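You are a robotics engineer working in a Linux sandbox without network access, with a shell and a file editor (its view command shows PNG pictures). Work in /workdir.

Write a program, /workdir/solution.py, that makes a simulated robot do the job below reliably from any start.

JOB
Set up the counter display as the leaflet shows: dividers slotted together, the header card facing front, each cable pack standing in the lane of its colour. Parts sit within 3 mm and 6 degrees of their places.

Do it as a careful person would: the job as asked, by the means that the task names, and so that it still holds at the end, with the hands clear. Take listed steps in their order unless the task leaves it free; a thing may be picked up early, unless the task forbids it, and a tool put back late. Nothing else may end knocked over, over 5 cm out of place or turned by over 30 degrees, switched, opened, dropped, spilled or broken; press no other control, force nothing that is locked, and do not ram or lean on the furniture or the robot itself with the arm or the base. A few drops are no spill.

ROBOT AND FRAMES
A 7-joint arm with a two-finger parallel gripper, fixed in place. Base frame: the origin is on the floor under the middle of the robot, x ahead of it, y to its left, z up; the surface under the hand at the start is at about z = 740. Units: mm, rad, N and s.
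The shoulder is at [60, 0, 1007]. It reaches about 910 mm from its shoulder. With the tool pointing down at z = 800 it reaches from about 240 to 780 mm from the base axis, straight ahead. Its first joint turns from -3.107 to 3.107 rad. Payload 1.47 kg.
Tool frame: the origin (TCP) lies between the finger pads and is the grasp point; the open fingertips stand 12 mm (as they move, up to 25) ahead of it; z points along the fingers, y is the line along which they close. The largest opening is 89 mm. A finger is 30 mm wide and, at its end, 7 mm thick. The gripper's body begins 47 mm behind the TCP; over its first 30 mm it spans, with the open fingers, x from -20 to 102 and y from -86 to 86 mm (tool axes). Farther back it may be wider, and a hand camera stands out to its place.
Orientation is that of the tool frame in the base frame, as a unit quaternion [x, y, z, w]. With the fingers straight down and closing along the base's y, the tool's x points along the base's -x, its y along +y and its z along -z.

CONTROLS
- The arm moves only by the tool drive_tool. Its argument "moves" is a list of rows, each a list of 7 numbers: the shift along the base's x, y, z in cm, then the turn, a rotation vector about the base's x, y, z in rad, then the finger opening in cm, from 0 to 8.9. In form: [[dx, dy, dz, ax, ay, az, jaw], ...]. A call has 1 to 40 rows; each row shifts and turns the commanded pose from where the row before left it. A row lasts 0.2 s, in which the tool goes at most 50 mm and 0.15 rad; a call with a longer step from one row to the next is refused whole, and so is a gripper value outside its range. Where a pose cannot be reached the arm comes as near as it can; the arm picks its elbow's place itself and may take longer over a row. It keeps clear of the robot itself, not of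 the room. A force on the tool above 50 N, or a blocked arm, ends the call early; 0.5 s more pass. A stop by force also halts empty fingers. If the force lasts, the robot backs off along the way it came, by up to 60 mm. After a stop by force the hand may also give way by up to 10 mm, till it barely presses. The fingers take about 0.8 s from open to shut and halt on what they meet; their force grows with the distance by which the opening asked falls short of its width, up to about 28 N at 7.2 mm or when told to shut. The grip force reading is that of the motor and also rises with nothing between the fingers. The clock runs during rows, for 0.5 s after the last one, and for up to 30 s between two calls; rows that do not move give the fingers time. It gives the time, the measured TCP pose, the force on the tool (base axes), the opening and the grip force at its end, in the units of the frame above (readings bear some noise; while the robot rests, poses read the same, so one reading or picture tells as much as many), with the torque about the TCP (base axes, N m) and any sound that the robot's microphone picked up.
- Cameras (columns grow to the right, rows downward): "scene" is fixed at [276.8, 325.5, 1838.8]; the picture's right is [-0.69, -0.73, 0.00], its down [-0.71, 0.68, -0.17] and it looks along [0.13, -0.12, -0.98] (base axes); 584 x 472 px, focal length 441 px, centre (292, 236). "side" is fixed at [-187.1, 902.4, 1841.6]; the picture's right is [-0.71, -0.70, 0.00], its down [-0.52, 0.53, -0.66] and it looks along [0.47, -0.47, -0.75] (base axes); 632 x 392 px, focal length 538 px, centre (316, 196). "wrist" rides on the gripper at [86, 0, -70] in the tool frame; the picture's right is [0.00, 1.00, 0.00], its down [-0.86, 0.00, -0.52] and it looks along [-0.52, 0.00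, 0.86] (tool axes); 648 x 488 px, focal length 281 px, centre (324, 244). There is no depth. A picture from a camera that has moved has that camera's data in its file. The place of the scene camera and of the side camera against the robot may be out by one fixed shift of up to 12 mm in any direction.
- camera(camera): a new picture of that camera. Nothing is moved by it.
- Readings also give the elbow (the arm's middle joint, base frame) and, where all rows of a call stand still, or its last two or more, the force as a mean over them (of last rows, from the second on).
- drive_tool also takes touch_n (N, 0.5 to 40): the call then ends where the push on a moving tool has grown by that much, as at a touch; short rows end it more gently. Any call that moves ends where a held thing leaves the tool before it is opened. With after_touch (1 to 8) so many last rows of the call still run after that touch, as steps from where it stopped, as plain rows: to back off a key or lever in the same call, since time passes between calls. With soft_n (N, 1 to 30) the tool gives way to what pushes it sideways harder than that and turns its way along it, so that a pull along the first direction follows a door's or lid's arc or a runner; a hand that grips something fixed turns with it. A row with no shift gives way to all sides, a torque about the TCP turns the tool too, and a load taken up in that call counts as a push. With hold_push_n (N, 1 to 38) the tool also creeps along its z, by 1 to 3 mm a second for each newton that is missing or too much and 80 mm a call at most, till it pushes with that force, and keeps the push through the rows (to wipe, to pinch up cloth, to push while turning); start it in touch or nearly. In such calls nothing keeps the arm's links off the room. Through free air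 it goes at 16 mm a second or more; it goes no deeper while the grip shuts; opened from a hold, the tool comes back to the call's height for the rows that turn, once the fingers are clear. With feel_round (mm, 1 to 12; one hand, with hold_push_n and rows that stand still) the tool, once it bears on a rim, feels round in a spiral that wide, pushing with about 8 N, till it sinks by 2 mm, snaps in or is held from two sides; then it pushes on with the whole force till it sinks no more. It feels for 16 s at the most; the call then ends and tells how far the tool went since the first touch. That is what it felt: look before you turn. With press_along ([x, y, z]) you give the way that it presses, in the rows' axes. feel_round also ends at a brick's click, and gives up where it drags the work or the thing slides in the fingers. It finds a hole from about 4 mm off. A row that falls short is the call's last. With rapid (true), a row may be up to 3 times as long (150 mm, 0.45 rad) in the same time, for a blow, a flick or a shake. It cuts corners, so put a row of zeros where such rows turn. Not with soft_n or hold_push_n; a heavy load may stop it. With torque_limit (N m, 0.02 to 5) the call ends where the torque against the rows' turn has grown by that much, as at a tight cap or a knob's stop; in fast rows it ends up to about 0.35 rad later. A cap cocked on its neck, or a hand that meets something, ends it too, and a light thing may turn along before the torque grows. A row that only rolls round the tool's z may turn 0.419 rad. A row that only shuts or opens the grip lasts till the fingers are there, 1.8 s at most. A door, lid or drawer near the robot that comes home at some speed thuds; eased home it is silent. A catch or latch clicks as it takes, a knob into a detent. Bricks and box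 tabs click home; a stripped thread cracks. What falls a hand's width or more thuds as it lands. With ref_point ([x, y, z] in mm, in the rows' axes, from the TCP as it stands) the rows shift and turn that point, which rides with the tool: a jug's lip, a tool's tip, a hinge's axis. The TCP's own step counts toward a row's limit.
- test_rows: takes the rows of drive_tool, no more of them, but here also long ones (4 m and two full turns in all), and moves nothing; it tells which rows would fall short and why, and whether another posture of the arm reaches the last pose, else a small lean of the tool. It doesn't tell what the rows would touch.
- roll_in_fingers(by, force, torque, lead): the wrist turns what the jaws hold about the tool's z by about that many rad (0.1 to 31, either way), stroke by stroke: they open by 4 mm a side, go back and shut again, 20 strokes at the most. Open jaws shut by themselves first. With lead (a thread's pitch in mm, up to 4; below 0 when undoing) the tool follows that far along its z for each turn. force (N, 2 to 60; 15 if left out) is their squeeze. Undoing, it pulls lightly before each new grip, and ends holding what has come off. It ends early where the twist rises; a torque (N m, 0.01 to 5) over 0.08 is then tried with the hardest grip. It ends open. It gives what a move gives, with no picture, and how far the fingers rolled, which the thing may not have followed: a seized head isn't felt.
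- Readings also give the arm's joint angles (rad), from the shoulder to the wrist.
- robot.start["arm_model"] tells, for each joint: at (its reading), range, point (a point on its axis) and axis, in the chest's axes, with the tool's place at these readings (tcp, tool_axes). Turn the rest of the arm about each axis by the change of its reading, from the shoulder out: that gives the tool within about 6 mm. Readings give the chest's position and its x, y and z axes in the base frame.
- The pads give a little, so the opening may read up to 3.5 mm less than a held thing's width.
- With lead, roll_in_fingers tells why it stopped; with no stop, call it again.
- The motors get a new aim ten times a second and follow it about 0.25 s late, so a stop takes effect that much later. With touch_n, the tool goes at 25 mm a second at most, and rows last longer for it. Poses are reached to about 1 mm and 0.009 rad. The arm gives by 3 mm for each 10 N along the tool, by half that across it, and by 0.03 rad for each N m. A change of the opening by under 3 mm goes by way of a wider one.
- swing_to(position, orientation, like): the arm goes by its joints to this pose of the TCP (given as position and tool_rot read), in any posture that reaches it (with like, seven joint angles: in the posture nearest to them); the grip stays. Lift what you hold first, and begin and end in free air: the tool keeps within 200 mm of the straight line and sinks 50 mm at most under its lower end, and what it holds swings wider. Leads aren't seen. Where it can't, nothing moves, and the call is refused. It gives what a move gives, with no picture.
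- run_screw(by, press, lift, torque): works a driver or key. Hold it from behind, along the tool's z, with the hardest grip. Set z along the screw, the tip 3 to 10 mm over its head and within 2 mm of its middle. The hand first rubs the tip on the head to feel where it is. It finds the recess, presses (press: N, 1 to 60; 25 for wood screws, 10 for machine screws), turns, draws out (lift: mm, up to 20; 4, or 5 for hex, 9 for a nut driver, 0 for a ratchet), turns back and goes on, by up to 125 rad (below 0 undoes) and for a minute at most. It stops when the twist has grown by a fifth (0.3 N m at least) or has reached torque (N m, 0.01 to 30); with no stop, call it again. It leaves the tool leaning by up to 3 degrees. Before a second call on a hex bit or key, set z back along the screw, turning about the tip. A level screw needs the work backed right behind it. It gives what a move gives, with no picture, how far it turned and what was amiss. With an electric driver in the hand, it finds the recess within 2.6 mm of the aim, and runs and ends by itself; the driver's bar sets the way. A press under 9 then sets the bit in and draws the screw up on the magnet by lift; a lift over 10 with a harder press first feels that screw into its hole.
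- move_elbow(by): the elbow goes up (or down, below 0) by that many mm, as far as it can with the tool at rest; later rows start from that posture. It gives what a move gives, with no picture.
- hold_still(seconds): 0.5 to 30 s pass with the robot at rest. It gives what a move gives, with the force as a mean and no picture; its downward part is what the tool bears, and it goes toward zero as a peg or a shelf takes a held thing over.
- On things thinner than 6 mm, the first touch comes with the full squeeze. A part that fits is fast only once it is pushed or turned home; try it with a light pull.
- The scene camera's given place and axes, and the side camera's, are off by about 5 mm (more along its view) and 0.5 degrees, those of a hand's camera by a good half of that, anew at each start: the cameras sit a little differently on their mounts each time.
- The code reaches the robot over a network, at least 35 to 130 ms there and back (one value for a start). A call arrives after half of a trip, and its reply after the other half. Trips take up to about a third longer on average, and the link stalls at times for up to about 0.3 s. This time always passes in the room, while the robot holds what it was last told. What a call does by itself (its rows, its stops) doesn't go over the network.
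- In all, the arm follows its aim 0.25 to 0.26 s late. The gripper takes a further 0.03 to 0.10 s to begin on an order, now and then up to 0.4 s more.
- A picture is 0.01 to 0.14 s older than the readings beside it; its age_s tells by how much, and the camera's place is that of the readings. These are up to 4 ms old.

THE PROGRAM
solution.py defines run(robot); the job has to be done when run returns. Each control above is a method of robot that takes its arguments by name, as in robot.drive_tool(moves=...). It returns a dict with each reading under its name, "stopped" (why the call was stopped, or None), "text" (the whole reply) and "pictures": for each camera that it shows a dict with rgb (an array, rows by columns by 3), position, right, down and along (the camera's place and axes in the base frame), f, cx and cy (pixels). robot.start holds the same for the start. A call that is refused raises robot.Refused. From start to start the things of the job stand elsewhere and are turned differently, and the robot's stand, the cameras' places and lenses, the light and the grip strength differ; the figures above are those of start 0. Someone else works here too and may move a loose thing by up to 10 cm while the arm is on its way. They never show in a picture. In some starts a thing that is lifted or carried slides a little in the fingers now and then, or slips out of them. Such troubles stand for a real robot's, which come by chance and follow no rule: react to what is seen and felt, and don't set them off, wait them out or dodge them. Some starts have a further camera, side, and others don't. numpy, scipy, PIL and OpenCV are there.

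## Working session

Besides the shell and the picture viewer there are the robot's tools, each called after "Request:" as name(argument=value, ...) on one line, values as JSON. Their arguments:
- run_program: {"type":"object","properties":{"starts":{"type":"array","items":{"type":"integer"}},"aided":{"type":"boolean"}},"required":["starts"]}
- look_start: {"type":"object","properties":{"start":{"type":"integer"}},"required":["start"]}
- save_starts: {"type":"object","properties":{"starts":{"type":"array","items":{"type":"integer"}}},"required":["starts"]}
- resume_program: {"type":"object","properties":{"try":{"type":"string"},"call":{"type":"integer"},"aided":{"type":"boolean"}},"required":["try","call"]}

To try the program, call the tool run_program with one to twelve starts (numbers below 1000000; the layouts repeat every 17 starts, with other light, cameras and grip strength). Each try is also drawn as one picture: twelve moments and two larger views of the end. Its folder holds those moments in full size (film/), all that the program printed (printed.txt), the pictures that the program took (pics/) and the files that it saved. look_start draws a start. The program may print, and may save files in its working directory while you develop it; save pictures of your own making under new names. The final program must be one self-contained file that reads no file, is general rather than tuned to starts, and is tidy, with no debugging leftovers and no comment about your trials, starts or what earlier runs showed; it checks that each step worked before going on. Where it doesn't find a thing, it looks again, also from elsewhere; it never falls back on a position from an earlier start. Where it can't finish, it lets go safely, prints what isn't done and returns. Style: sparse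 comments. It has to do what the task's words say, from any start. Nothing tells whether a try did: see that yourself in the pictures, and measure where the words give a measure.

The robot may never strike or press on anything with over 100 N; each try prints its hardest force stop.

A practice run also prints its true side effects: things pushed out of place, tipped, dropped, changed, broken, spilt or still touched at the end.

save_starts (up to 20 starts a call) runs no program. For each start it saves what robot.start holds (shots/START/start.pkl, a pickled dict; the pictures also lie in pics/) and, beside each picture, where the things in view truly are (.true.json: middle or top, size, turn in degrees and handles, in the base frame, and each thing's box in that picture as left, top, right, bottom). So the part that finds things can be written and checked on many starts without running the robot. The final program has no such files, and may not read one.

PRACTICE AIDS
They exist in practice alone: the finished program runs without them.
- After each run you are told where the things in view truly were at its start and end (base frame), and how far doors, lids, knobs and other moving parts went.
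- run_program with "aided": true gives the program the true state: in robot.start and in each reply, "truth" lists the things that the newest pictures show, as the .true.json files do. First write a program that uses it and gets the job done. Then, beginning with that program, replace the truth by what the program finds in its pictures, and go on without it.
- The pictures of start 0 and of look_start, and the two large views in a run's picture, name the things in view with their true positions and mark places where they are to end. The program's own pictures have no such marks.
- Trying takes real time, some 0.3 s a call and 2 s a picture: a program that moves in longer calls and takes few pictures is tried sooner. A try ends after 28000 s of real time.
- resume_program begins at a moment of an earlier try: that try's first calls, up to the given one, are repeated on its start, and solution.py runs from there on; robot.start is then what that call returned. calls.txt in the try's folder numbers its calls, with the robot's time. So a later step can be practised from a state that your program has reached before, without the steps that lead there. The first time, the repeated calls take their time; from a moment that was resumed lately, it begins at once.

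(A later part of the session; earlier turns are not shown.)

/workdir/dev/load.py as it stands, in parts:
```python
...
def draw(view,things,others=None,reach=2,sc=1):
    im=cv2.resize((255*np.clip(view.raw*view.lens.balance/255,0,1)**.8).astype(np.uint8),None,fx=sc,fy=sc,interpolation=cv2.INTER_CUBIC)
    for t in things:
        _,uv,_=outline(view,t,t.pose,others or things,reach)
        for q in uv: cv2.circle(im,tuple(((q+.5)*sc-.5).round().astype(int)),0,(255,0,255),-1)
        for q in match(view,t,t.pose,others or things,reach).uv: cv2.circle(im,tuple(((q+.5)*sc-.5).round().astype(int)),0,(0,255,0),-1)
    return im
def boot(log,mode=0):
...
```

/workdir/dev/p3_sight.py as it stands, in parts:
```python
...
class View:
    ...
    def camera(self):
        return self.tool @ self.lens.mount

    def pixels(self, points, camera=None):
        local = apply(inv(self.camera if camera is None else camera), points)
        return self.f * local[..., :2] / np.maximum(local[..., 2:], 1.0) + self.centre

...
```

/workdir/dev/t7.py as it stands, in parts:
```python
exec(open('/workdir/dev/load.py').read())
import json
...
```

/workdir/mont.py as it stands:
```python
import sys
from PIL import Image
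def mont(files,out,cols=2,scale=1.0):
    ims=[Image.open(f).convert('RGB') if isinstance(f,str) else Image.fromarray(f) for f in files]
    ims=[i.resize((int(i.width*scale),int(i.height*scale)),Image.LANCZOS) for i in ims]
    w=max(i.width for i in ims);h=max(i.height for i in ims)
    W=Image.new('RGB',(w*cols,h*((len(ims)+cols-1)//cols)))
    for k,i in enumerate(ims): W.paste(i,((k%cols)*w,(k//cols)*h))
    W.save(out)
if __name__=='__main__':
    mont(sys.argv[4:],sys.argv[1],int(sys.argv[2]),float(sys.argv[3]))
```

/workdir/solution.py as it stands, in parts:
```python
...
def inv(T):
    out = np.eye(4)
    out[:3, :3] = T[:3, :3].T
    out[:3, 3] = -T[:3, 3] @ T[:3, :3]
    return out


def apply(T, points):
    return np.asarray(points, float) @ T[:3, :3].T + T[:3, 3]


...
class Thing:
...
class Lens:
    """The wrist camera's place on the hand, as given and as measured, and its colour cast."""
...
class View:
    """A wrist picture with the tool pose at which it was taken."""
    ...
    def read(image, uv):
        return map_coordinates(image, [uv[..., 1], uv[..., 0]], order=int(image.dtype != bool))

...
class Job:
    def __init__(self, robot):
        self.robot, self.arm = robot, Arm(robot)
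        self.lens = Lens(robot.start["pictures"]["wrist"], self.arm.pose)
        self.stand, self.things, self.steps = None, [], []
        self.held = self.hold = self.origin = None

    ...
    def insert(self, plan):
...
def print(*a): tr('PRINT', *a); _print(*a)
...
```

```bash
cd /workdir && wc runs/011_start19/trace.txt; head -150 runs/011_start19/trace.txt | cut -c1-150; tail -1 runs/011_start19/trace.txt
```

```text
  424  5135 25449 runs/011_start19/trace.txt
14 search stand dark [(0.81, 445, 265), (0.56, 827, -488), (0.46, -91, 119)]
29 calib [ 83.3   1.3 -65.8] [444.1 258.  740.2] labels [0.7 1.  0.8 0.7]
45 search cable pack red [(0.59, 447, -11), (0.49, 365, -17)]
45 search cable pack yellow [(0.61, 467, -121), (0.58, 406, 60), (0.02, 457, -93), (0.01, 793, 335)]
45 search cable pack blue [(0.67, 307, -187), (0.61, 483, 88), (0.0, 793, 343)]
45 search cable pack orange [(0.65, 505, -29), (0.65, 294, -31)]
45 search header card green [(0.31, 579, -49), (0.01, 578, -218), (0.0, 578, 126), (0.0, 578, -243), (0.0, 578, 141)]
45 search long divider white [(0.5, 509, 530), (0.21, 459, 549), (0.0, -410, 190), (0.0, -98, -475), (0.0, 51, -764)]
45 search short divider white [(0.5, 559, 530), (0.44, 459, 591), (0.41, 459, 470), (0.0, 205, -848), (0.0, -232, 30)]
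45 PLAN long divider [509. 530.] tilt 20 16 True
49   fit long divider 0.92 [-0.4 -0.9 -0.1 -0.1  0.  -0.2]
51   trim [ 0.1 -0.3 -0.4  0.2 -0.2 -0.2]
56   fit long divider 0.65 [ 0.  -0.5  0.   0.  -0.  -0. ]
56   fit stand 0.95 [-0.5 -0.3  0.   0.   0.   0.1]
58   fit long divider 0.68 [ 0.  -0.1  0.  -0.   0.   0. ]
58   fit stand 0.97 [-0.1  0.6  0.  -0.  -0.  -0.1]
60   trim [ 0.3  0.2 -0.1  0.1  0.1  0. ]
76   down [ 0.1  0.4  0.6  0.2  0.  -0.2] [-0.1 -0.9 -0.5] [-1. -3.  3.]
77   seated [-0.7 -0.1 -0.1  0.1  0.   0.2] w 2.80
88   fit stand 0.47 [ 0.4 -0.6  0.   0.  -0.   0. ]
88   fit long divider 0.84 [-0.   0.9  1.2  0.1 -0.   0.1]
88 INSPECT long divider True [ 0.  -0.9  1.2] [1.5 0.2]
88 PLAN short divider at 60 mm [459. 591.] tilt 10 16 True
92   fit short divider 0.99 [-0.8 -1.  -0.2 -0.4  0.   0.5]
95   trim [ 0.6 -0.  -0.  -0.  -0.  -0. ]
100   fit short divider 0.98 [-0.  -0.6 -0.   0.   0.   0.1]
100   fit stand 0.89 [-0.5 -1.3  0.   0.  -0.   0. ]
102   fit short divider 0.97 [-0.  -0.   0.  -0.   0.  -0.1]
102   fit stand 0.54 [ 0.2 -2.8  0.  -0.  -0.  -0.1]
104   trim [-0.2  0.4 -0.8  0.1  0.   0.1]
114    stop: stopped in row 3: the force on the tool changed by as much as was asked; the commanded pos [ 0.1 -0.9  1.2]
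114   CATCH [ 0.4  0.7  8.3  0.2 -0.3  0.1] [ 0.1 -0.9  1.2] [ 2. -2.  3.]
116   fit short divider 0.97 [0. 0. 0. 0. 0. 0.]
116   fit stand 0.46 [ 0.   0.7  0.   0.   0.  -0.1]
121   trim [ 0.2  0.8  0.5 -0.2  0.4  0.2]
132    stop: stopped in row 4: the force on the tool changed by as much as was asked; the commanded pos [-0.3 -0.8  2.3]
132   CATCH [ 0.4 -0.2  6.3 -0.1  0.1 -0.1] [-0.3 -0.8  2.3] [ 1.  2. -1.]
134   fit short divider 0.97 [ 0. -0.  0.  0.  0. -0.]
134   fit stand 0.63 [ 0.1 -2.   0.  -0.  -0.  -0.2]
139   trim [-0.9 -0.5  0.5 -0.   0.  -0.3]
150    stop: stopped in row 3: the force on the tool changed by as much as was asked; the commanded pos [-0.3  0.2 -0.3]
150   CATCH [ 0.6  0.5  7.3  0.1  0.4 -0.3] [-0.3  0.2 -0.3] [-3.  2.  1.]
152   fit short divider 0.99 [ 0. -0.  0.  0.  0.  0.]
152   fit stand 0.61 [-0.6 -0.1  0.   0.   0.  -0.2]
153   trim [ 0.3 -0.1 -0.5  0.1 -0.1 -0.1]
163    stop: stopped in row 3: the force on the tool changed by as much as was asked; the commanded pos [1.8 0.4 1.5]
163   CATCH [ 0.5  1.   6.7 -0.3  0.  -0.3] [1.8 0.4 1.5] [-2.  1.  0.]
165   fit short divider 0.99 [-0.  0.  0. -0.  0.  0.]
165   fit stand 0.65 [ 0.4 -0.8 -0.   0.  -0.  -0.3]
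166   trim [ 0.3  0.  -0.8  0.2  0.   0. ]
178   down [-0.2  0.5 -0.1  0.2  0.   0. ] [-1.1  0.4 -1.1] [-1.  1. -2.]
179   seated [ 1.3 -0.  22.9 -0.2  0.   0.1] w 2.80
182 PLAN short divider at 0 mm [459. 470.] tilt 10 16 True
185   fit short divider 0.99 [-0.2 -0.4 -0.1 -0.3 -0.   0.1]
188   trim [-0.4  0.4 -0.1 -0.1  0.1  0.1]
193   fit short divider 0.97 [ 0.  -0.6 -0.  -0.   0.   0.1]
193   fit stand 0.93 [-1.1  0.2  0.  -0.  -0.  -0.5]
195   fit short divider 0.94 [ 0. -0.  0. -0. -0. -0.]
195   fit stand 0.38 [-0.3 -1.2  0.   0.   0.  -0. ]
199   trim [ 0.4  0.3  0.3 -0.   0.  -0.2]
210    stop: stopped in row 4: the force on the tool changed by as much as was asked; the commanded pos [ 1.3 -0.9  2.1]
210   CATCH [ 0.1  0.   7.1 -0.3  0.1  0.1] [ 1.3 -0.9  2.1] [-3. -2.  3.]
212   fit short divider 0.97 [ 0.  0.  0.  0.  0. -0.]
212   fit stand 0.63 [ 0.3 -1.6  0.  -0.  -0.   0.1]
213   trim [ 0.5 -0.   0.5  0.2 -0.3  0.2]
224    stop: stopped in row 3: the force on the tool changed by as much as was asked; the commanded pos [0.3 0.2 1.4]
224   CATCH [1.9 0.5 6.8 0.  0.  0.1] [0.3 0.2 1.4] [-3.  2. -1.]
226   fit short divider 0.97 [ 0. -0.  0.  0.  0.  0.]
226   fit stand 0.59 [-0.1  0.7  0.   0.  -0.  -0.1]
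227   trim [-0.4 -0.3 -0.4  0.1 -0.1  0.2]
235    stop: stopped in row 3: the force on the tool changed by as much as was asked; the commanded pos [ 0.2  0.4 -0.2]
235   CATCH [ 0.7 -0.6 13.8 -0.2 -0.  -0.4] [ 0.2  0.4 -0.2] [ 1. -2.  3.]
237   fit short divider 0.99 [ 0.  0.  0. -0.  0. -0.]
237   fit stand 0.53 [-0.1 -0.   0.   0.  -0.  -0. ]
240   trim [ 0.3 -0.3 -0.6  0.3  0.   0.1]
251    stop: stopped in row 4: the force on the tool changed by as much as was asked; the commanded pos [ 1.  -1.6 -0.2]
251   CATCH [0.3 1.1 5.5 0.3 0.3 0.1] [ 1.  -1.6 -0.2] [-5. -3. -1.]
253   fit short divider 0.99 [ 0.  0.  0.  0.  0. -0.]
253   fit stand 0.54 [-0.2 -2.7  0.  -0.   0.   0.1]
254   trim [ 0.5 -0.   0.  -0.3  0.3 -0.1]
265    stop: stopped in row 3: the force on the tool changed by as much as was asked; the commanded pos [ 1.2  0.2 -0.1]
265   CATCH [ 0.3  0.   6.7 -0.3  0.3 -0.1] [ 1.2  0.2 -0.1] [-4.  3. -2.]
267   fit short divider 0.99 [ 0.  0.  0.  0.  0. -0.]
267   fit stand 0.53 [ 0.2  0.2  0.   0.  -0.  -0.1]
268   trim [-0.4  0.1 -1.2 -0.2  0.2 -0.1]
277    stop: stopped in row 3: the force on the tool changed by as much as was asked; the commanded pos [ 0.3 -0.3 -0.2]
277   CATCH [ 0.3 -0.6  9.5 -0.1  0.1  0.1] [ 0.3 -0.3 -0.2] [1. 1. 0.]
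279   fit short divider 0.97 [ 0. -0. -0. -0. -0.  0.]
279   fit stand 0.40 [0.2 4.  0.  0.  0.  0.2]
282   trim [-0.3 -0.4  0.8 -0.1  0.1  0. ]
292    stop: stopped in row 4: the force on the tool changed by as much as was asked; the commanded pos [-0.2 -0.6 -0.5]
292   CATCH [ 0.6  1.   9.   0.  -0.2 -0.1] [-0.2 -0.6 -0.5] [-1. -1.  1.]
294   fit short divider 0.99 [ 0.  0.  0. -0.  0. -0.]
294   fit stand 0.28 [-0.4 -1.4  0.  -0.   0.   0.8]
296   trim [0.1 0.4 0.1 0.1 0.  0.2]
307    stop: stopped in row 3: the force on the tool changed by as much as was asked; the commanded pos [ 1.7 -0.7  0.8]
307   CATCH [0.  0.4 5.7 0.3 0.  0.2] [ 1.7 -0.7  0.8] [-3.  1. -1.]
309   fit short divider 0.99 [ 0. -0.  0.  0.  0. -0.]
309   fit stand 0.31 [-0.9 -1.4  0.   0.  -0.   0.3]
313   trim [-0.4  0.   0.1 -0.2  0.   0. ]
323    stop: stopped in row 3: the force on the tool changed by as much as was asked; the commanded pos [ 0.7  0.2 -0.5]
323   CATCH [0.3 1.5 9.1 0.2 0.2 0.2] [ 0.7  0.2 -0.5] [-4.  8. -1.]
325   fit short divider 1.00 [ 0. -0.  0. -0.  0.  0.]
325   fit stand 0.35 [ 0.1  0.   0.   0.  -0.   0.1]
329   trim [ 0.3 -0.  -0.4  0.   0.1  0.1]
341   down [-0.1  0.7  0.4  0.3  0.3 -0.2] [-0.2  1.   0. ] [1. 0. 1.]
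342   seated [-0.3 -2.1 22.1  0.3  0.3 -0.2] w 2.90
345 PLAN short divider at -60 mm [559. 530.] tilt 15 16 True
348   fit short divider 0.99 [ 0.1 -1.5 -0.2 -0.4 -0.   0.1]
350   trim [-0.   0.2  0.4 -0.1 -0.2 -0. ]
355   fit short divider 0.96 [-0.  -0.6  0.  -0.  -0.   0.1]
355   fit stand 0.95 [ 0.4 -0.6  0.   0.   0.  -0.4]
357   fit short divider 0.90 [ 0.  0.  0.  0. -0. -0.]
357   fit stand 0.68 [0.3 0.  0.  0.  0.  0. ]
358   trim [-0.4 -0.2 -0.2  0.1 -0.   0. ]
369    stop: stopped in row 3: the force on the tool changed by as much as was asked; the commanded pos [-0.5  0.   0.7]
369   CATCH [-0.5  0.5  6.6  0.1 -0.   0. ] [-0.5  0.   0.7] [0. 2. 1.]
371   fit short divider 0.86 [0. 0. 0. 0. 0. 0.]
371   fit stand 0.46 [ 0.3 -0.6  0.  -0.  -0.  -0.3]
371   trim [-0.   0.2  1.  -0.2  0.2  0.3]
383   down [-0.2  0.1 -0.7  0.1 -0.   0.2] [ 0.3  0.  -0.1] [ 3. -2. -2.]
384   seated [-0.3  0.2 22.   0.1 -0.   0.2] w 2.90
394   fit stand 0.46 [-0.4  0.8 -0.  -0.   0.   0.3]
394   fit short divider 0.79 [-0.5  1.4  0.6  1.6 -0.  -0.3]
394   fit short divider 0.65 [-0.8  0.1  0.6  0.4 -0.2  0.1]
394   fit short divider 0.75 [-0.3  0.4  0.9 -0.4 -0.2  0.1]
394 INSPECT short divider at 0 mm True [-0.5  1.4  0.6] [1.  1.7]
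394 INSPECT short divider at -60 mm True [-0.8  0.1  0.6] [1.1 0.5]
394 INSPECT short divider at 60 mm True [-0.3  0.4  0.9] [1.1 0.5]
394 PLAN header card [579. -49.] tilt 10 16 True
399   fit header card 0.76 [0.  0.7 0.  0.6 0.  0.2]
401   trim [ 0.6 -0.   0.3 -0.2 -0.2 -0.2]
406   fit header card 0.00 [0. 0. 0. 0. 0. 0.]
406   fit stand 0.98 [-0.6 -0.3  0.   0.   0.  -0.1]
408   fit header card 0.00 [0. 0. 0. 0. 0. 0.]
408   fit stand 0.64 [ 0.1 -0.   0.   0.  -0.   0.1]
413   trim [ 0.5  0.9 -0.3  0.3 -0.3 -0.1]
425   down [ 0.8 -0.4  0.6 -0.2 -0.2  0.1] [-0.3  1.2 -0.4] [8. 0. 0.]
426   seated [-0.8 -0.4 -0.3 -0.1  0.   0.1] w 2.50
436   fit stand 0.39 [ 0.3  7.5  0.   0.  -0.  -0.7]
436   fit header card 0.74 [-0.8 -8.1 -2.2 -0.2  0.   0.9]
436 INSPECT header card False [-0.8 -8.1 -2.2] [8. 1.]
436 PLAN header card [477. 257.] tilt 10 16 True
440   fit header card 0.80 [-1.1  0.3  0.  -0.1 -0.  -0.2]
442   trim [-0.3 -0.4  0.1 -0.  -0.   0.1]
447   fit header card 0.00 [0. 0. 0. 0. 0. 0.]
447   fit stand 0.96 [ 0.1 -7.9  0.  -0.   0.   0.6]
449   fit header card 0.00 [0. 0. 0. 0. 0. 0.]
449   fit stand 0.64 [-0.8  0.1 -0.  -0.   0.   0. ]
452   trim [ 0.1 -0.1  0.4 -0.1  0.   0.1]
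1019 time 1642.27 125.71
```

```bash
cd /workdir && cat > dev/replay.py <<'E'
"""replay(dir, upto): runs the try's own solution.py on its recorded replies; SN[call] = snapshots after each stand/part fit"""
import pickle,sys,os,copy,glob; sys.path.insert(0,'/workdir')
from mont import mont
class Stop(BaseException): pass
def replay(d,upto=10**9):
    d=glob.glob(f'/workdir/runs/{d}*')[0]
    cache=d+'/snap.pkl'
    if os.path.exists(cache): return pickle.load(open(cache,'rb'))
    start,log=pickle.load(open(d+'/rec.pkl','rb')); g={'__name__':'sol'}
    import types; m=types.ModuleType('sol'); sys.modules['sol']=m; g=m.__dict__
    exec(compile(open(d+'/solution.py').read(),'sol','exec'),g); SN={}
    class R:
        class Refused(Exception): pass
        def __init__(s): s.start=start; s.i=0
        def __getattr__(s,n):
            def f(**k):
                if s.i>=len(log) or s.i>=upto: raise Stop
                if s.i and log[s.i-1][0]=='camera': snap(s.i)
                name,kw,rep=log[s.i]; s.i+=1
                assert name==n,(s.i,name,n)
                if isinstance(rep,str): raise s.Refused(rep)
                return rep
            return f
    last={}
    def snap(i):
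        j=g['ST']['job']; rep=log[i-1][2]
        SN[i]=dict(pic=rep['pictures']['wrist'],truth=rep.get('truth'),pose=j.arm.pose,opening=j.arm.opening,mount=j.lens.mount,given=j.lens.given,balance=j.lens.balance,things=[(t.kind.name,t.paint,t.pose.copy(),t is j.held) for t in j.things],reply={k:v for k,v in rep.items() if k not in('pictures','truth','text')})
    try: g['_run'](g['Rec'](R()))
    except Stop: pass
    pickle.dump(SN,open(cache,'wb')); return SN
exec(open('/workdir/dev/load.py').read())
BY={k.name:k for k in globals().copy().values() if isinstance(k,Kind)}
def state(s):
    lens=Lens(s['pic'],s['pose']); lens.mount,lens.given,lens.balance=s['mount'],s['given'],s['balance']
    return View(s['pic'],s['pose'],s['opening'],lens),[Thing(BY[k],p,T) for k,p,T,h in s['things']]
def show(SN,calls,cols=2,sc=1,out='/tmp/a.png',reach=2):
    ims=[]
    for c in calls:
        v,th=state(SN[c]); ims.append(draw(v,[t for t in th if t.paint!='wood'],th,reach,sc))
    mont(ims,out,cols,1)
E
cat > /tmp/v2.py <<'E'
exec(open('/workdir/dev/replay.py').read())
SN=replay('011_start19'); print(list(SN)); print(SN[102]['reply'], SN[102]['pic']['age_s'])
show(SN,[88,100,102,436])
E
time python /tmp/v2.py; ls -l --time-style=full-iso runs/011_start19/{solution.py,trace.txt,calls.txt} runs/011_start19/pics/000_wrist.png
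```

```text
Trying again: the orange cable pack is not where it was.
Stopped: a step would not work.
Not done: red pack, back row; yellow pack, back row; blue pack, back row; orange pack, back row; red pack, front row; yellow pack, front row; blue pack, front row; orange pack, front row.
[2, 4, 6, 8, 10, 12, 14, 17, 21, 25, 29, 33, 35, 37, 39, 41, 43, 45, 49, 56, 58, 83, 88, 92, 100, 102, 116, 134, 152, 165, 185, 193, 195, 212, 226, 237, 253, 267, 279, 294, 309, 325, 348, 355, 357, 371, 390, 394, 399, 406, 408, 432, 436, 440, 447, 449, 471, 475, 479, 486, 488, 499, 523, 527, 532, 540, 542, 557, 564, 566, 576, 583, 585, 595, 603, 605, 619, 623, 627, 634, 636, 651, 658, 660, 675, 682, 684, 699, 703, 710, 712, 724, 728, 732, 739, 741, 754, 761, 763, 774, 781, 783, 798, 805, 807, 820, 824, 828, 835, 837, 849, 856, 858, 870, 878, 880, 894, 901, 903, 918, 922, 926, 933, 935, 950, 957, 959, 973, 980, 982, 993, 1000, 1002, 1015]
{'stopped': None, 'taken': ''} 0.014
-rw-r--r-- 1 agent agent  22875 1970-01-01 00:00:00.000000000 +0000 runs/011_start19/calls.txt
-rw-r--r-- 1 agent agent 432020 1970-01-01 00:00:00.000000000 +0000 runs/011_start19/pics/000_wrist.png
-rw-r--r-- 1 agent agent  46804 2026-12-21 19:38:44.824046006 +0000 runs/011_start19/solution.py
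-rw-r--r-- 1 agent agent  25449 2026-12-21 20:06:09.480232615 +0000 runs/011_start19/trace.txt
real	2m1.154s
user	2m5.024s
sys	0m1.887s
```

View /tmp/a.png

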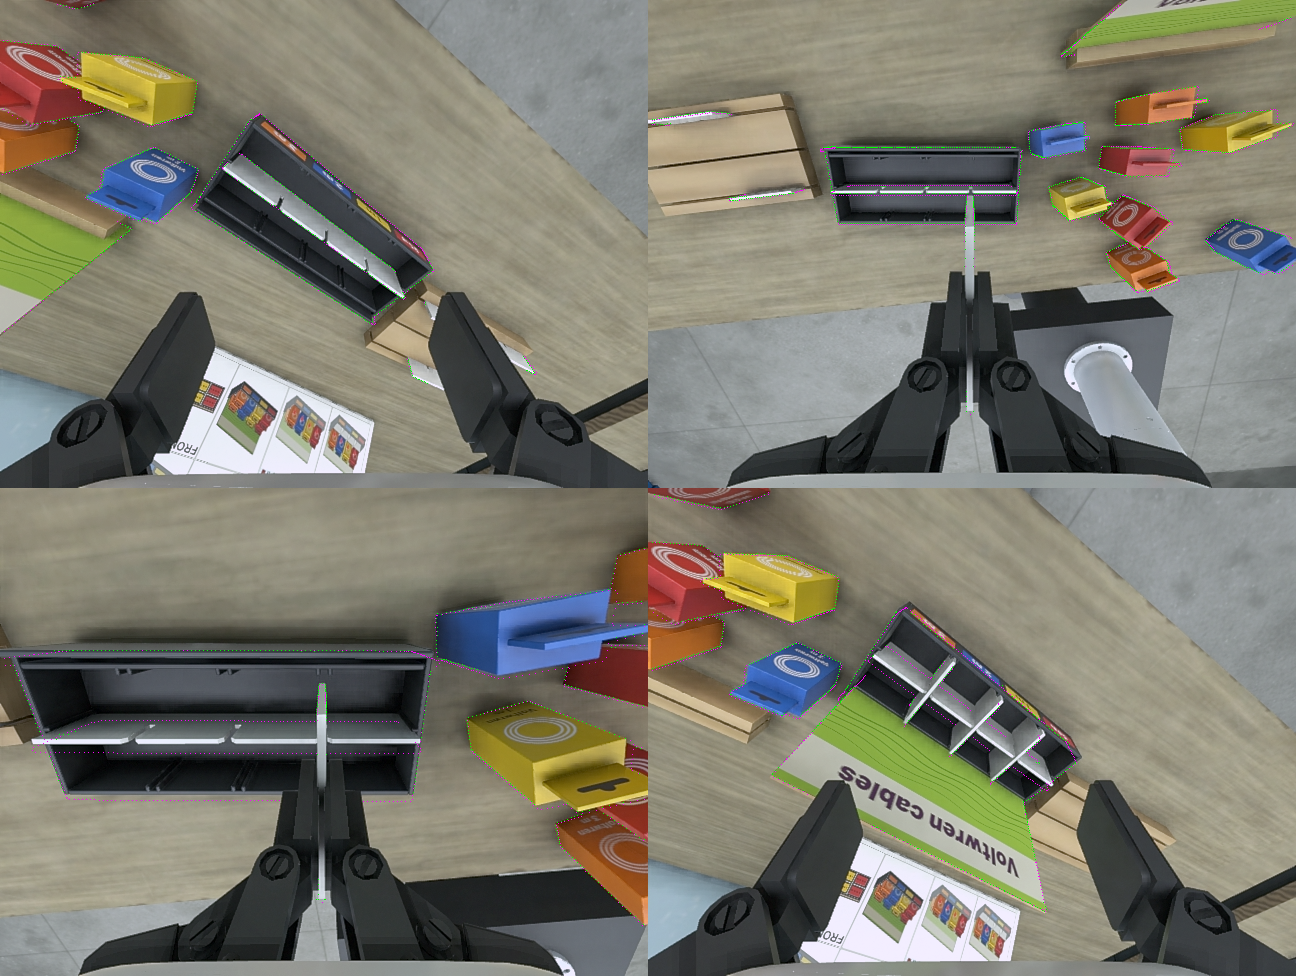

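```bash
cd /workdir && cat > /tmp/v2.py <<'E'
exec(open('/workdir/dev/replay.py').read())
SN=replay('011_start19')
ims=[]
for c,(x,y) in ((102,(250,135)),(432,(230,100)),(88,(230,100)),(540,(200,10))):
    v,th=state(SN[c]); im=draw(v,th[:1],th,2,3); ims.append(im[3*y:3*(y+190),3*x:3*(x+220)])
mont(ims,'/tmp/a.png',2,1)
E
python /tmp/v2.py;  sed -n 150,230p runs/011_start19/trace.txt | cut -c1-130 | grep -v stop:
```

```text
452   trim [ 0.1 -0.1  0.4 -0.1  0.   0.1]
464   down [-0.7  0.3 -0.4  0.   0.1 -0.1] [ 0.   0.1 -0.8] [ 0. -1.  1.]
465   seated [ 0.1  0.7 -1.9  0.   0.1 -0.1] w 2.80
475   fit stand 0.31 [ 0.3  4.1  0.   0.  -0.  -2.7]
475   fit header card 0.81 [-1.  -4.1 -1.6 -0.2 -0.1  2.4]
475 INSPECT header card False [-1.  -4.1 -1.6] [4.3 2.5]
475 PLAN header card [477. 256.] tilt 10 16 True
479   fit header card 0.79 [-0.5  0.8 -0.  -0.  -0.   0.1]
481   trim [ 0.  -0.2 -0.1  0.   0.2 -0. ]
486   fit header card 0.00 [0. 0. 0. 0. 0. 0.]
486   fit stand 0.56 [ 0.5 -4.6  0.  -0.   0.   2.5]
488   fit header card 0.00 [0. 0. 0. 0. 0. 0.]
488   fit stand 0.85 [ 0.   1.2  0.   0.   0.  -0. ]
490   trim [-0.2 -0.2  0.  -0.1 -0.1 -0. ]
497   CATCH [-1.2  1.  18.4  0.2  0.3  0. ] [ 0.   0.  -0.9] [ 6. -1. -2.]
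499   fit header card 0.00 [0. 0. 0. 0. 0. 0.]
499   fit stand 0.99 [-0.3 -0.3  0.   0.   0.   0.1]
504   trim [ 1.2  0.7  0.2  0.2 -0.3  0.4]
516   down [ 0.3  0.2 -0.2 -0.3 -0.2 -0.1] [0.6 0.1 0.4] [ 1.  2. -2.]
517   seated [-0.7  0.9 -1.   0.3  0.1 -0.1] w 2.80
527   fit stand 0.35 [-0.2  0.8  0.  -0.  -0.  -0.1]
527   fit header card 0.82 [-0.2 -0.8 -1.7 -0.2 -0.   0.1]
527 INSPECT header card True [-0.2 -0.8 -1.7] [1.8 0.2]
527 PLAN blue pack, back row [ 307. -187.] tilt 11 52 True
532   fit blue cable pack 0.98 [ 0.4 -0.9 -0.8  0.   0.   0.8]
534   trim [-0.   0.1  0.1 -0.1  0.   0.1]
540   fit blue cable pack 0.87 [ 0.  -1.6 -3.5  1.   0.2  0. ]
540   fit stand 0.69 [ 0.5  2.9  0.   0.  -0.   0. ]
542   fit blue cable pack 0.88 [-0.1  0.6  1.   0.1  0.1 -0.3]
542   fit stand 0.23 [ 0.2  0.2  0.  -0.   0.  -1.5]
547   trim [ 1.3  0.6  0.   0.1 -0.3 -0.4]
550   down [ 0.3  0.7 -0.   0.3  0.3  0.1] [ 0.3  0.1 -0.5] [2. 0. 0.]
551   seated [-0.2  0.4 -1.5  0.3  0.3  0. ] w 39.10
554 PLAN red pack, back row [365. -17.] tilt 11 52 True
557   fit red cable pack 0.90 [ 0.3 -0.5 -0.8  0.   0.   0.6]
559   trim [ 0.6 -0.2  0.  -0.1  0.   0.1]
564   fit red cable pack 0.98 [ 0.2 -1.3 -3.7  1.4  0.1  0.4]
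564   fit stand 0.72 [-0.4 -0.5  0.  -0.   0.   1.4]
566   fit red cable pack 0.98 [ 0.1  0.7  0.   0.6 -0.1  0.3]
566   fit stand 0.22 [-0.7 -1.3  0.  -0.   0.   0.2]
567   trim [-0.2  0.1 -0.9  0.5  0.2  0.4]
569   down [ 0.   0.2 -0.1  0.2  0.   0.1] [ 0.4 -0.2 -0.6] [ 0. -4. -3.]
570   seated [-0.4 -0.4 -2.4  0.2  0.   0. ] w 39.30
573 PLAN orange pack, back row [294. -31.] tilt 11 52 True
576   fit orange cable pack 0.88 [ 0.  -1.  -0.7  0.   0.   0. ]
578   trim [ 0.3  0.4  0.   0.1  0.1 -0.1]
583   fit orange cable pack 0.98 [-0.1 -0.9 -2.9  1.   0.3  0.2]
583   fit stand 0.70 [ 1.6  2.3 -0.   0.   0.  -0.1]
585   fit orange cable pack 0.92 [-0.1  0.6  0.   0.3  0.2  0. ]
585   fit stand 0.18 [-0.9 -1.9  0.  -0.  -0.  -0.3]
586   trim [-0.5 -0.3 -0.1  0.3  0.1  0.1]
588   down [-0.4 -0.1 -0.9 -0.2  0.2  0.1] [-0.2  0.5 -1.2] [5. 3. 1.]
589   seated [ 0.1 -0.2 -1.5 -0.1  0.2 -0. ] w 39.40
592 PLAN yellow pack, back row [ 467. -121.] tilt 11 52 True
595   fit yellow cable pack 0.75 [ 0.1 -0.5 -0.8  0.   0.   0.2]
598   trim [-0.3 -0.6  1.1 -0.1 -0.  -0.2]
603   fit yellow cable pack 0.99 [ 0.5 -1.7 -3.5  1.3 -0.  -0.1]
603   fit stand 0.67 [-0.1  1.1  0.   0.  -0.   0.2]
605   fit yellow cable pack 0.86 [-0.1 -1.1 -2.9 -1.3  0.2  0.1]
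605   fit stand 0.26 [ 0.3  1.7  0.   0.  -0.  -0.8]
609   trim [-0.2 -0.1  0.3  0.   0.  -0.2]
612   down [ 0.6 -0.2 -0.4  0.  -0.  -0.3] [ 0.6  1.1 -0.2] [-2.  2.  0.]
613   seated [ 0.4  0.8 -1.8  0.  -0.  -0.3] w 38.90
623   fit stand 0.49 [-0.3  3.1  0.  -0.   0.   1.1]
623   fit red cable pack 0.83 [ 0.2  5.8 -2.2 -0.3 -0.3  0. ]
623   fit yellow cable pack 0.80 [-2.3  4.4 -2.2 -0.6  1.  -1.9]
623   fit blue cable pack 0.86 [-1.   5.7 -0.9 -0.8 -0.4 -0.8]
623   fit orange cable pack 0.83 [ 1.1  9.  -1.9  0.8 -0.4 -0.5]
623 INSPECT red pack, back row False [-0.2 -5.8 -2.2] [6.4 0.4]
623 INSPECT yellow pack, back row False [ 2.3 -4.4 -2.2] [5.6 2.2]
623 INSPECT blue pack, back row False [ 1.  -5.7 -0.9] [6.6 1.2]
623 INSPECT orange pack, back row False [-1.1 -9.  -1.9] [8.5 1. ]
623 PLAN red pack, back row [465. 349.] tilt 11 46 True
627   fit red cable pack 0.94 [ 0.6 -0.5 -0.1  0.   0.   0.1]
629   trim [-0.5  0.6  0.2  0.1 -0.2 -0.1]
634   fit red cable pack 1.00 [-1.  -0.6 -2.   1.7  1.  -0.5]
634   fit stand 0.70 [-0.1 -4.8  0.  -0.  -0.  -0.2]
636   fit red cable pack 0.99 [-0.1  0.6  0.3  0.4  0.   0. ]
636   fit stand 0.28 [-0.3 -0.7  0.   0.  -0.  -1.6]
641   trim [-0.  -0.1  0.6 -0.2  0.1  0.1]
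```

View /tmp/a.png

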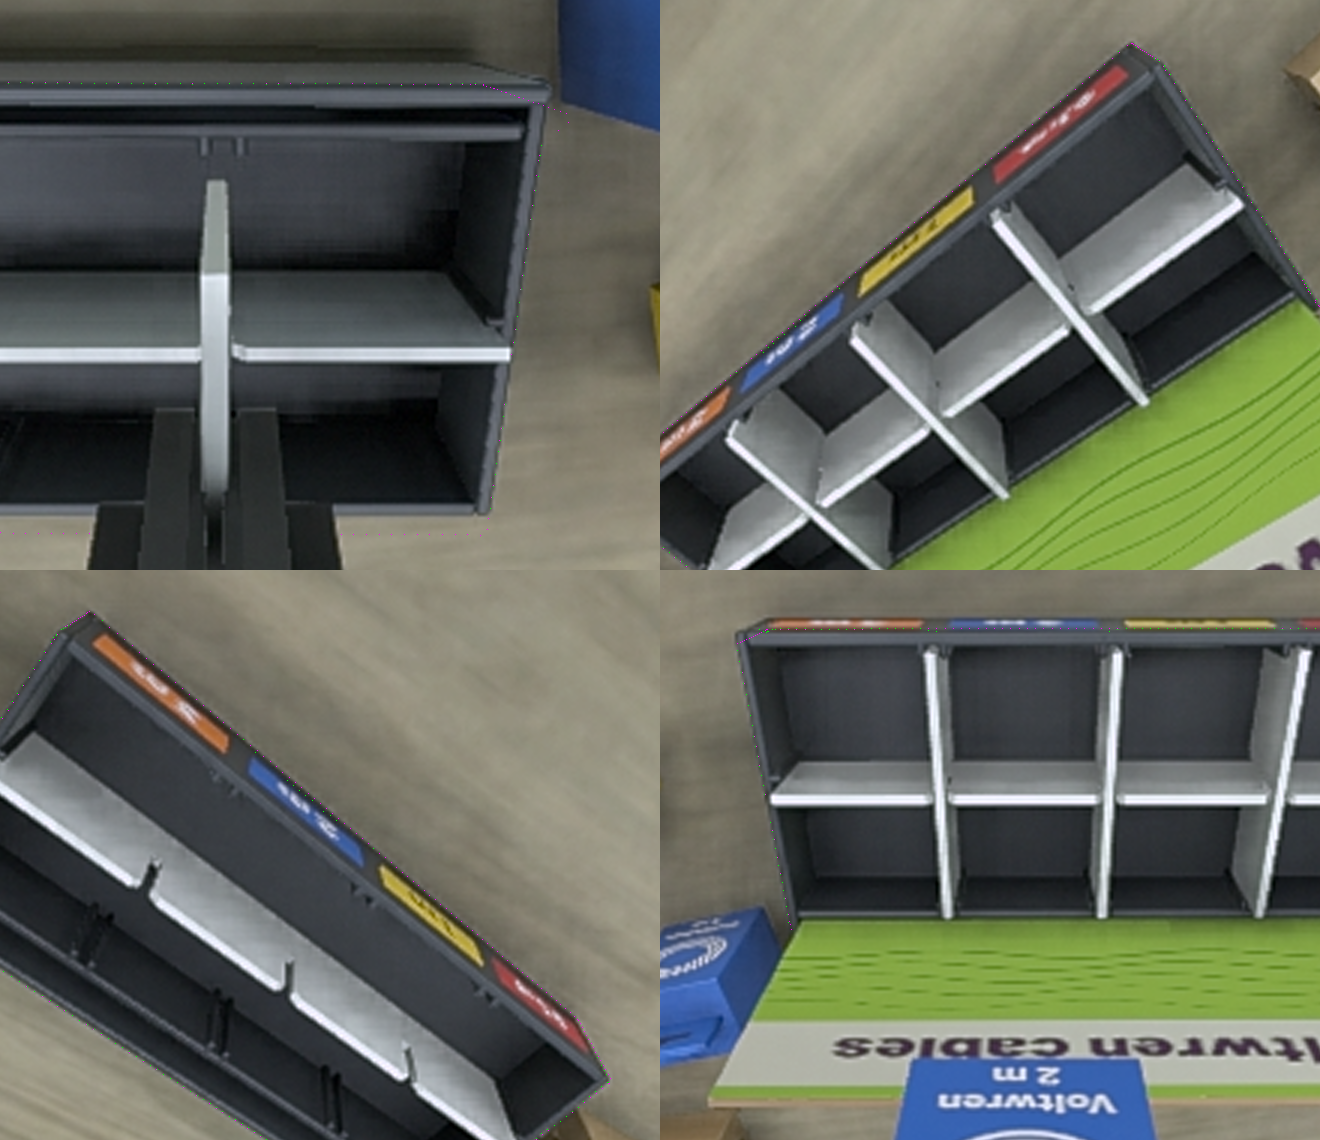

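```bash
cd /workdir && cat > /tmp/v3.py <<'E'
exec(open('/workdir/dev/load.py').read())
ims=[]
for f in sorted(glob.glob('runs/007_*/log.pkl'))[:9:2]:
    log,T=pickle.load(open(f,'rb'))
    lens,V,S,C,st,_,L,k=boot(log)
    v=min(C,key=lambda v:apply(inv(st.pose),v.camera[:3,3])[1]); print(apply(inv(st.pose),v.camera[:3,3]),lens.mount[:3,3])
    X,Z=np.meshgrid(np.arange(-130,130,.2),np.arange(52,-6,-.2)); P=apply(st.pose,np.dstack([X,X*0-49.65,Z])); uv=v.pixels(P)
    im=np.dstack([v.read(v.raw[...,c].astype(float),uv) for c in range(3)])*lens.balance; im=np.clip(im*1.3,0,255).astype(np.uint8)
    for x in range(-120,121,10): im[:8 if x%30 else 16,int((x+130)*5)]=255
    for z in range(0,51,10): im[int((52-z)*5),:12]=255; im[int((52-z)*5),640:660]=255
    ims.append(im)
mont(ims[:4],'/tmp/a.png',1,1)
E
python /tmp/v3.py
```

```text
[ -41.92 -123.53  242.99] [ 88.22   0.05 -69.25]
[ -33.59 -122.3   244.28] [ 85.59  -4.08 -69.68]
[  85.85 -100.7   239.05] [ 87.49   2.44 -67.8 ]
[ -53.39 -119.92  241.8 ] [ 86.78   0.76 -67.75]
[ -36.18 -128.42  244.39] [ 89.59  -0.79 -69.63]
```

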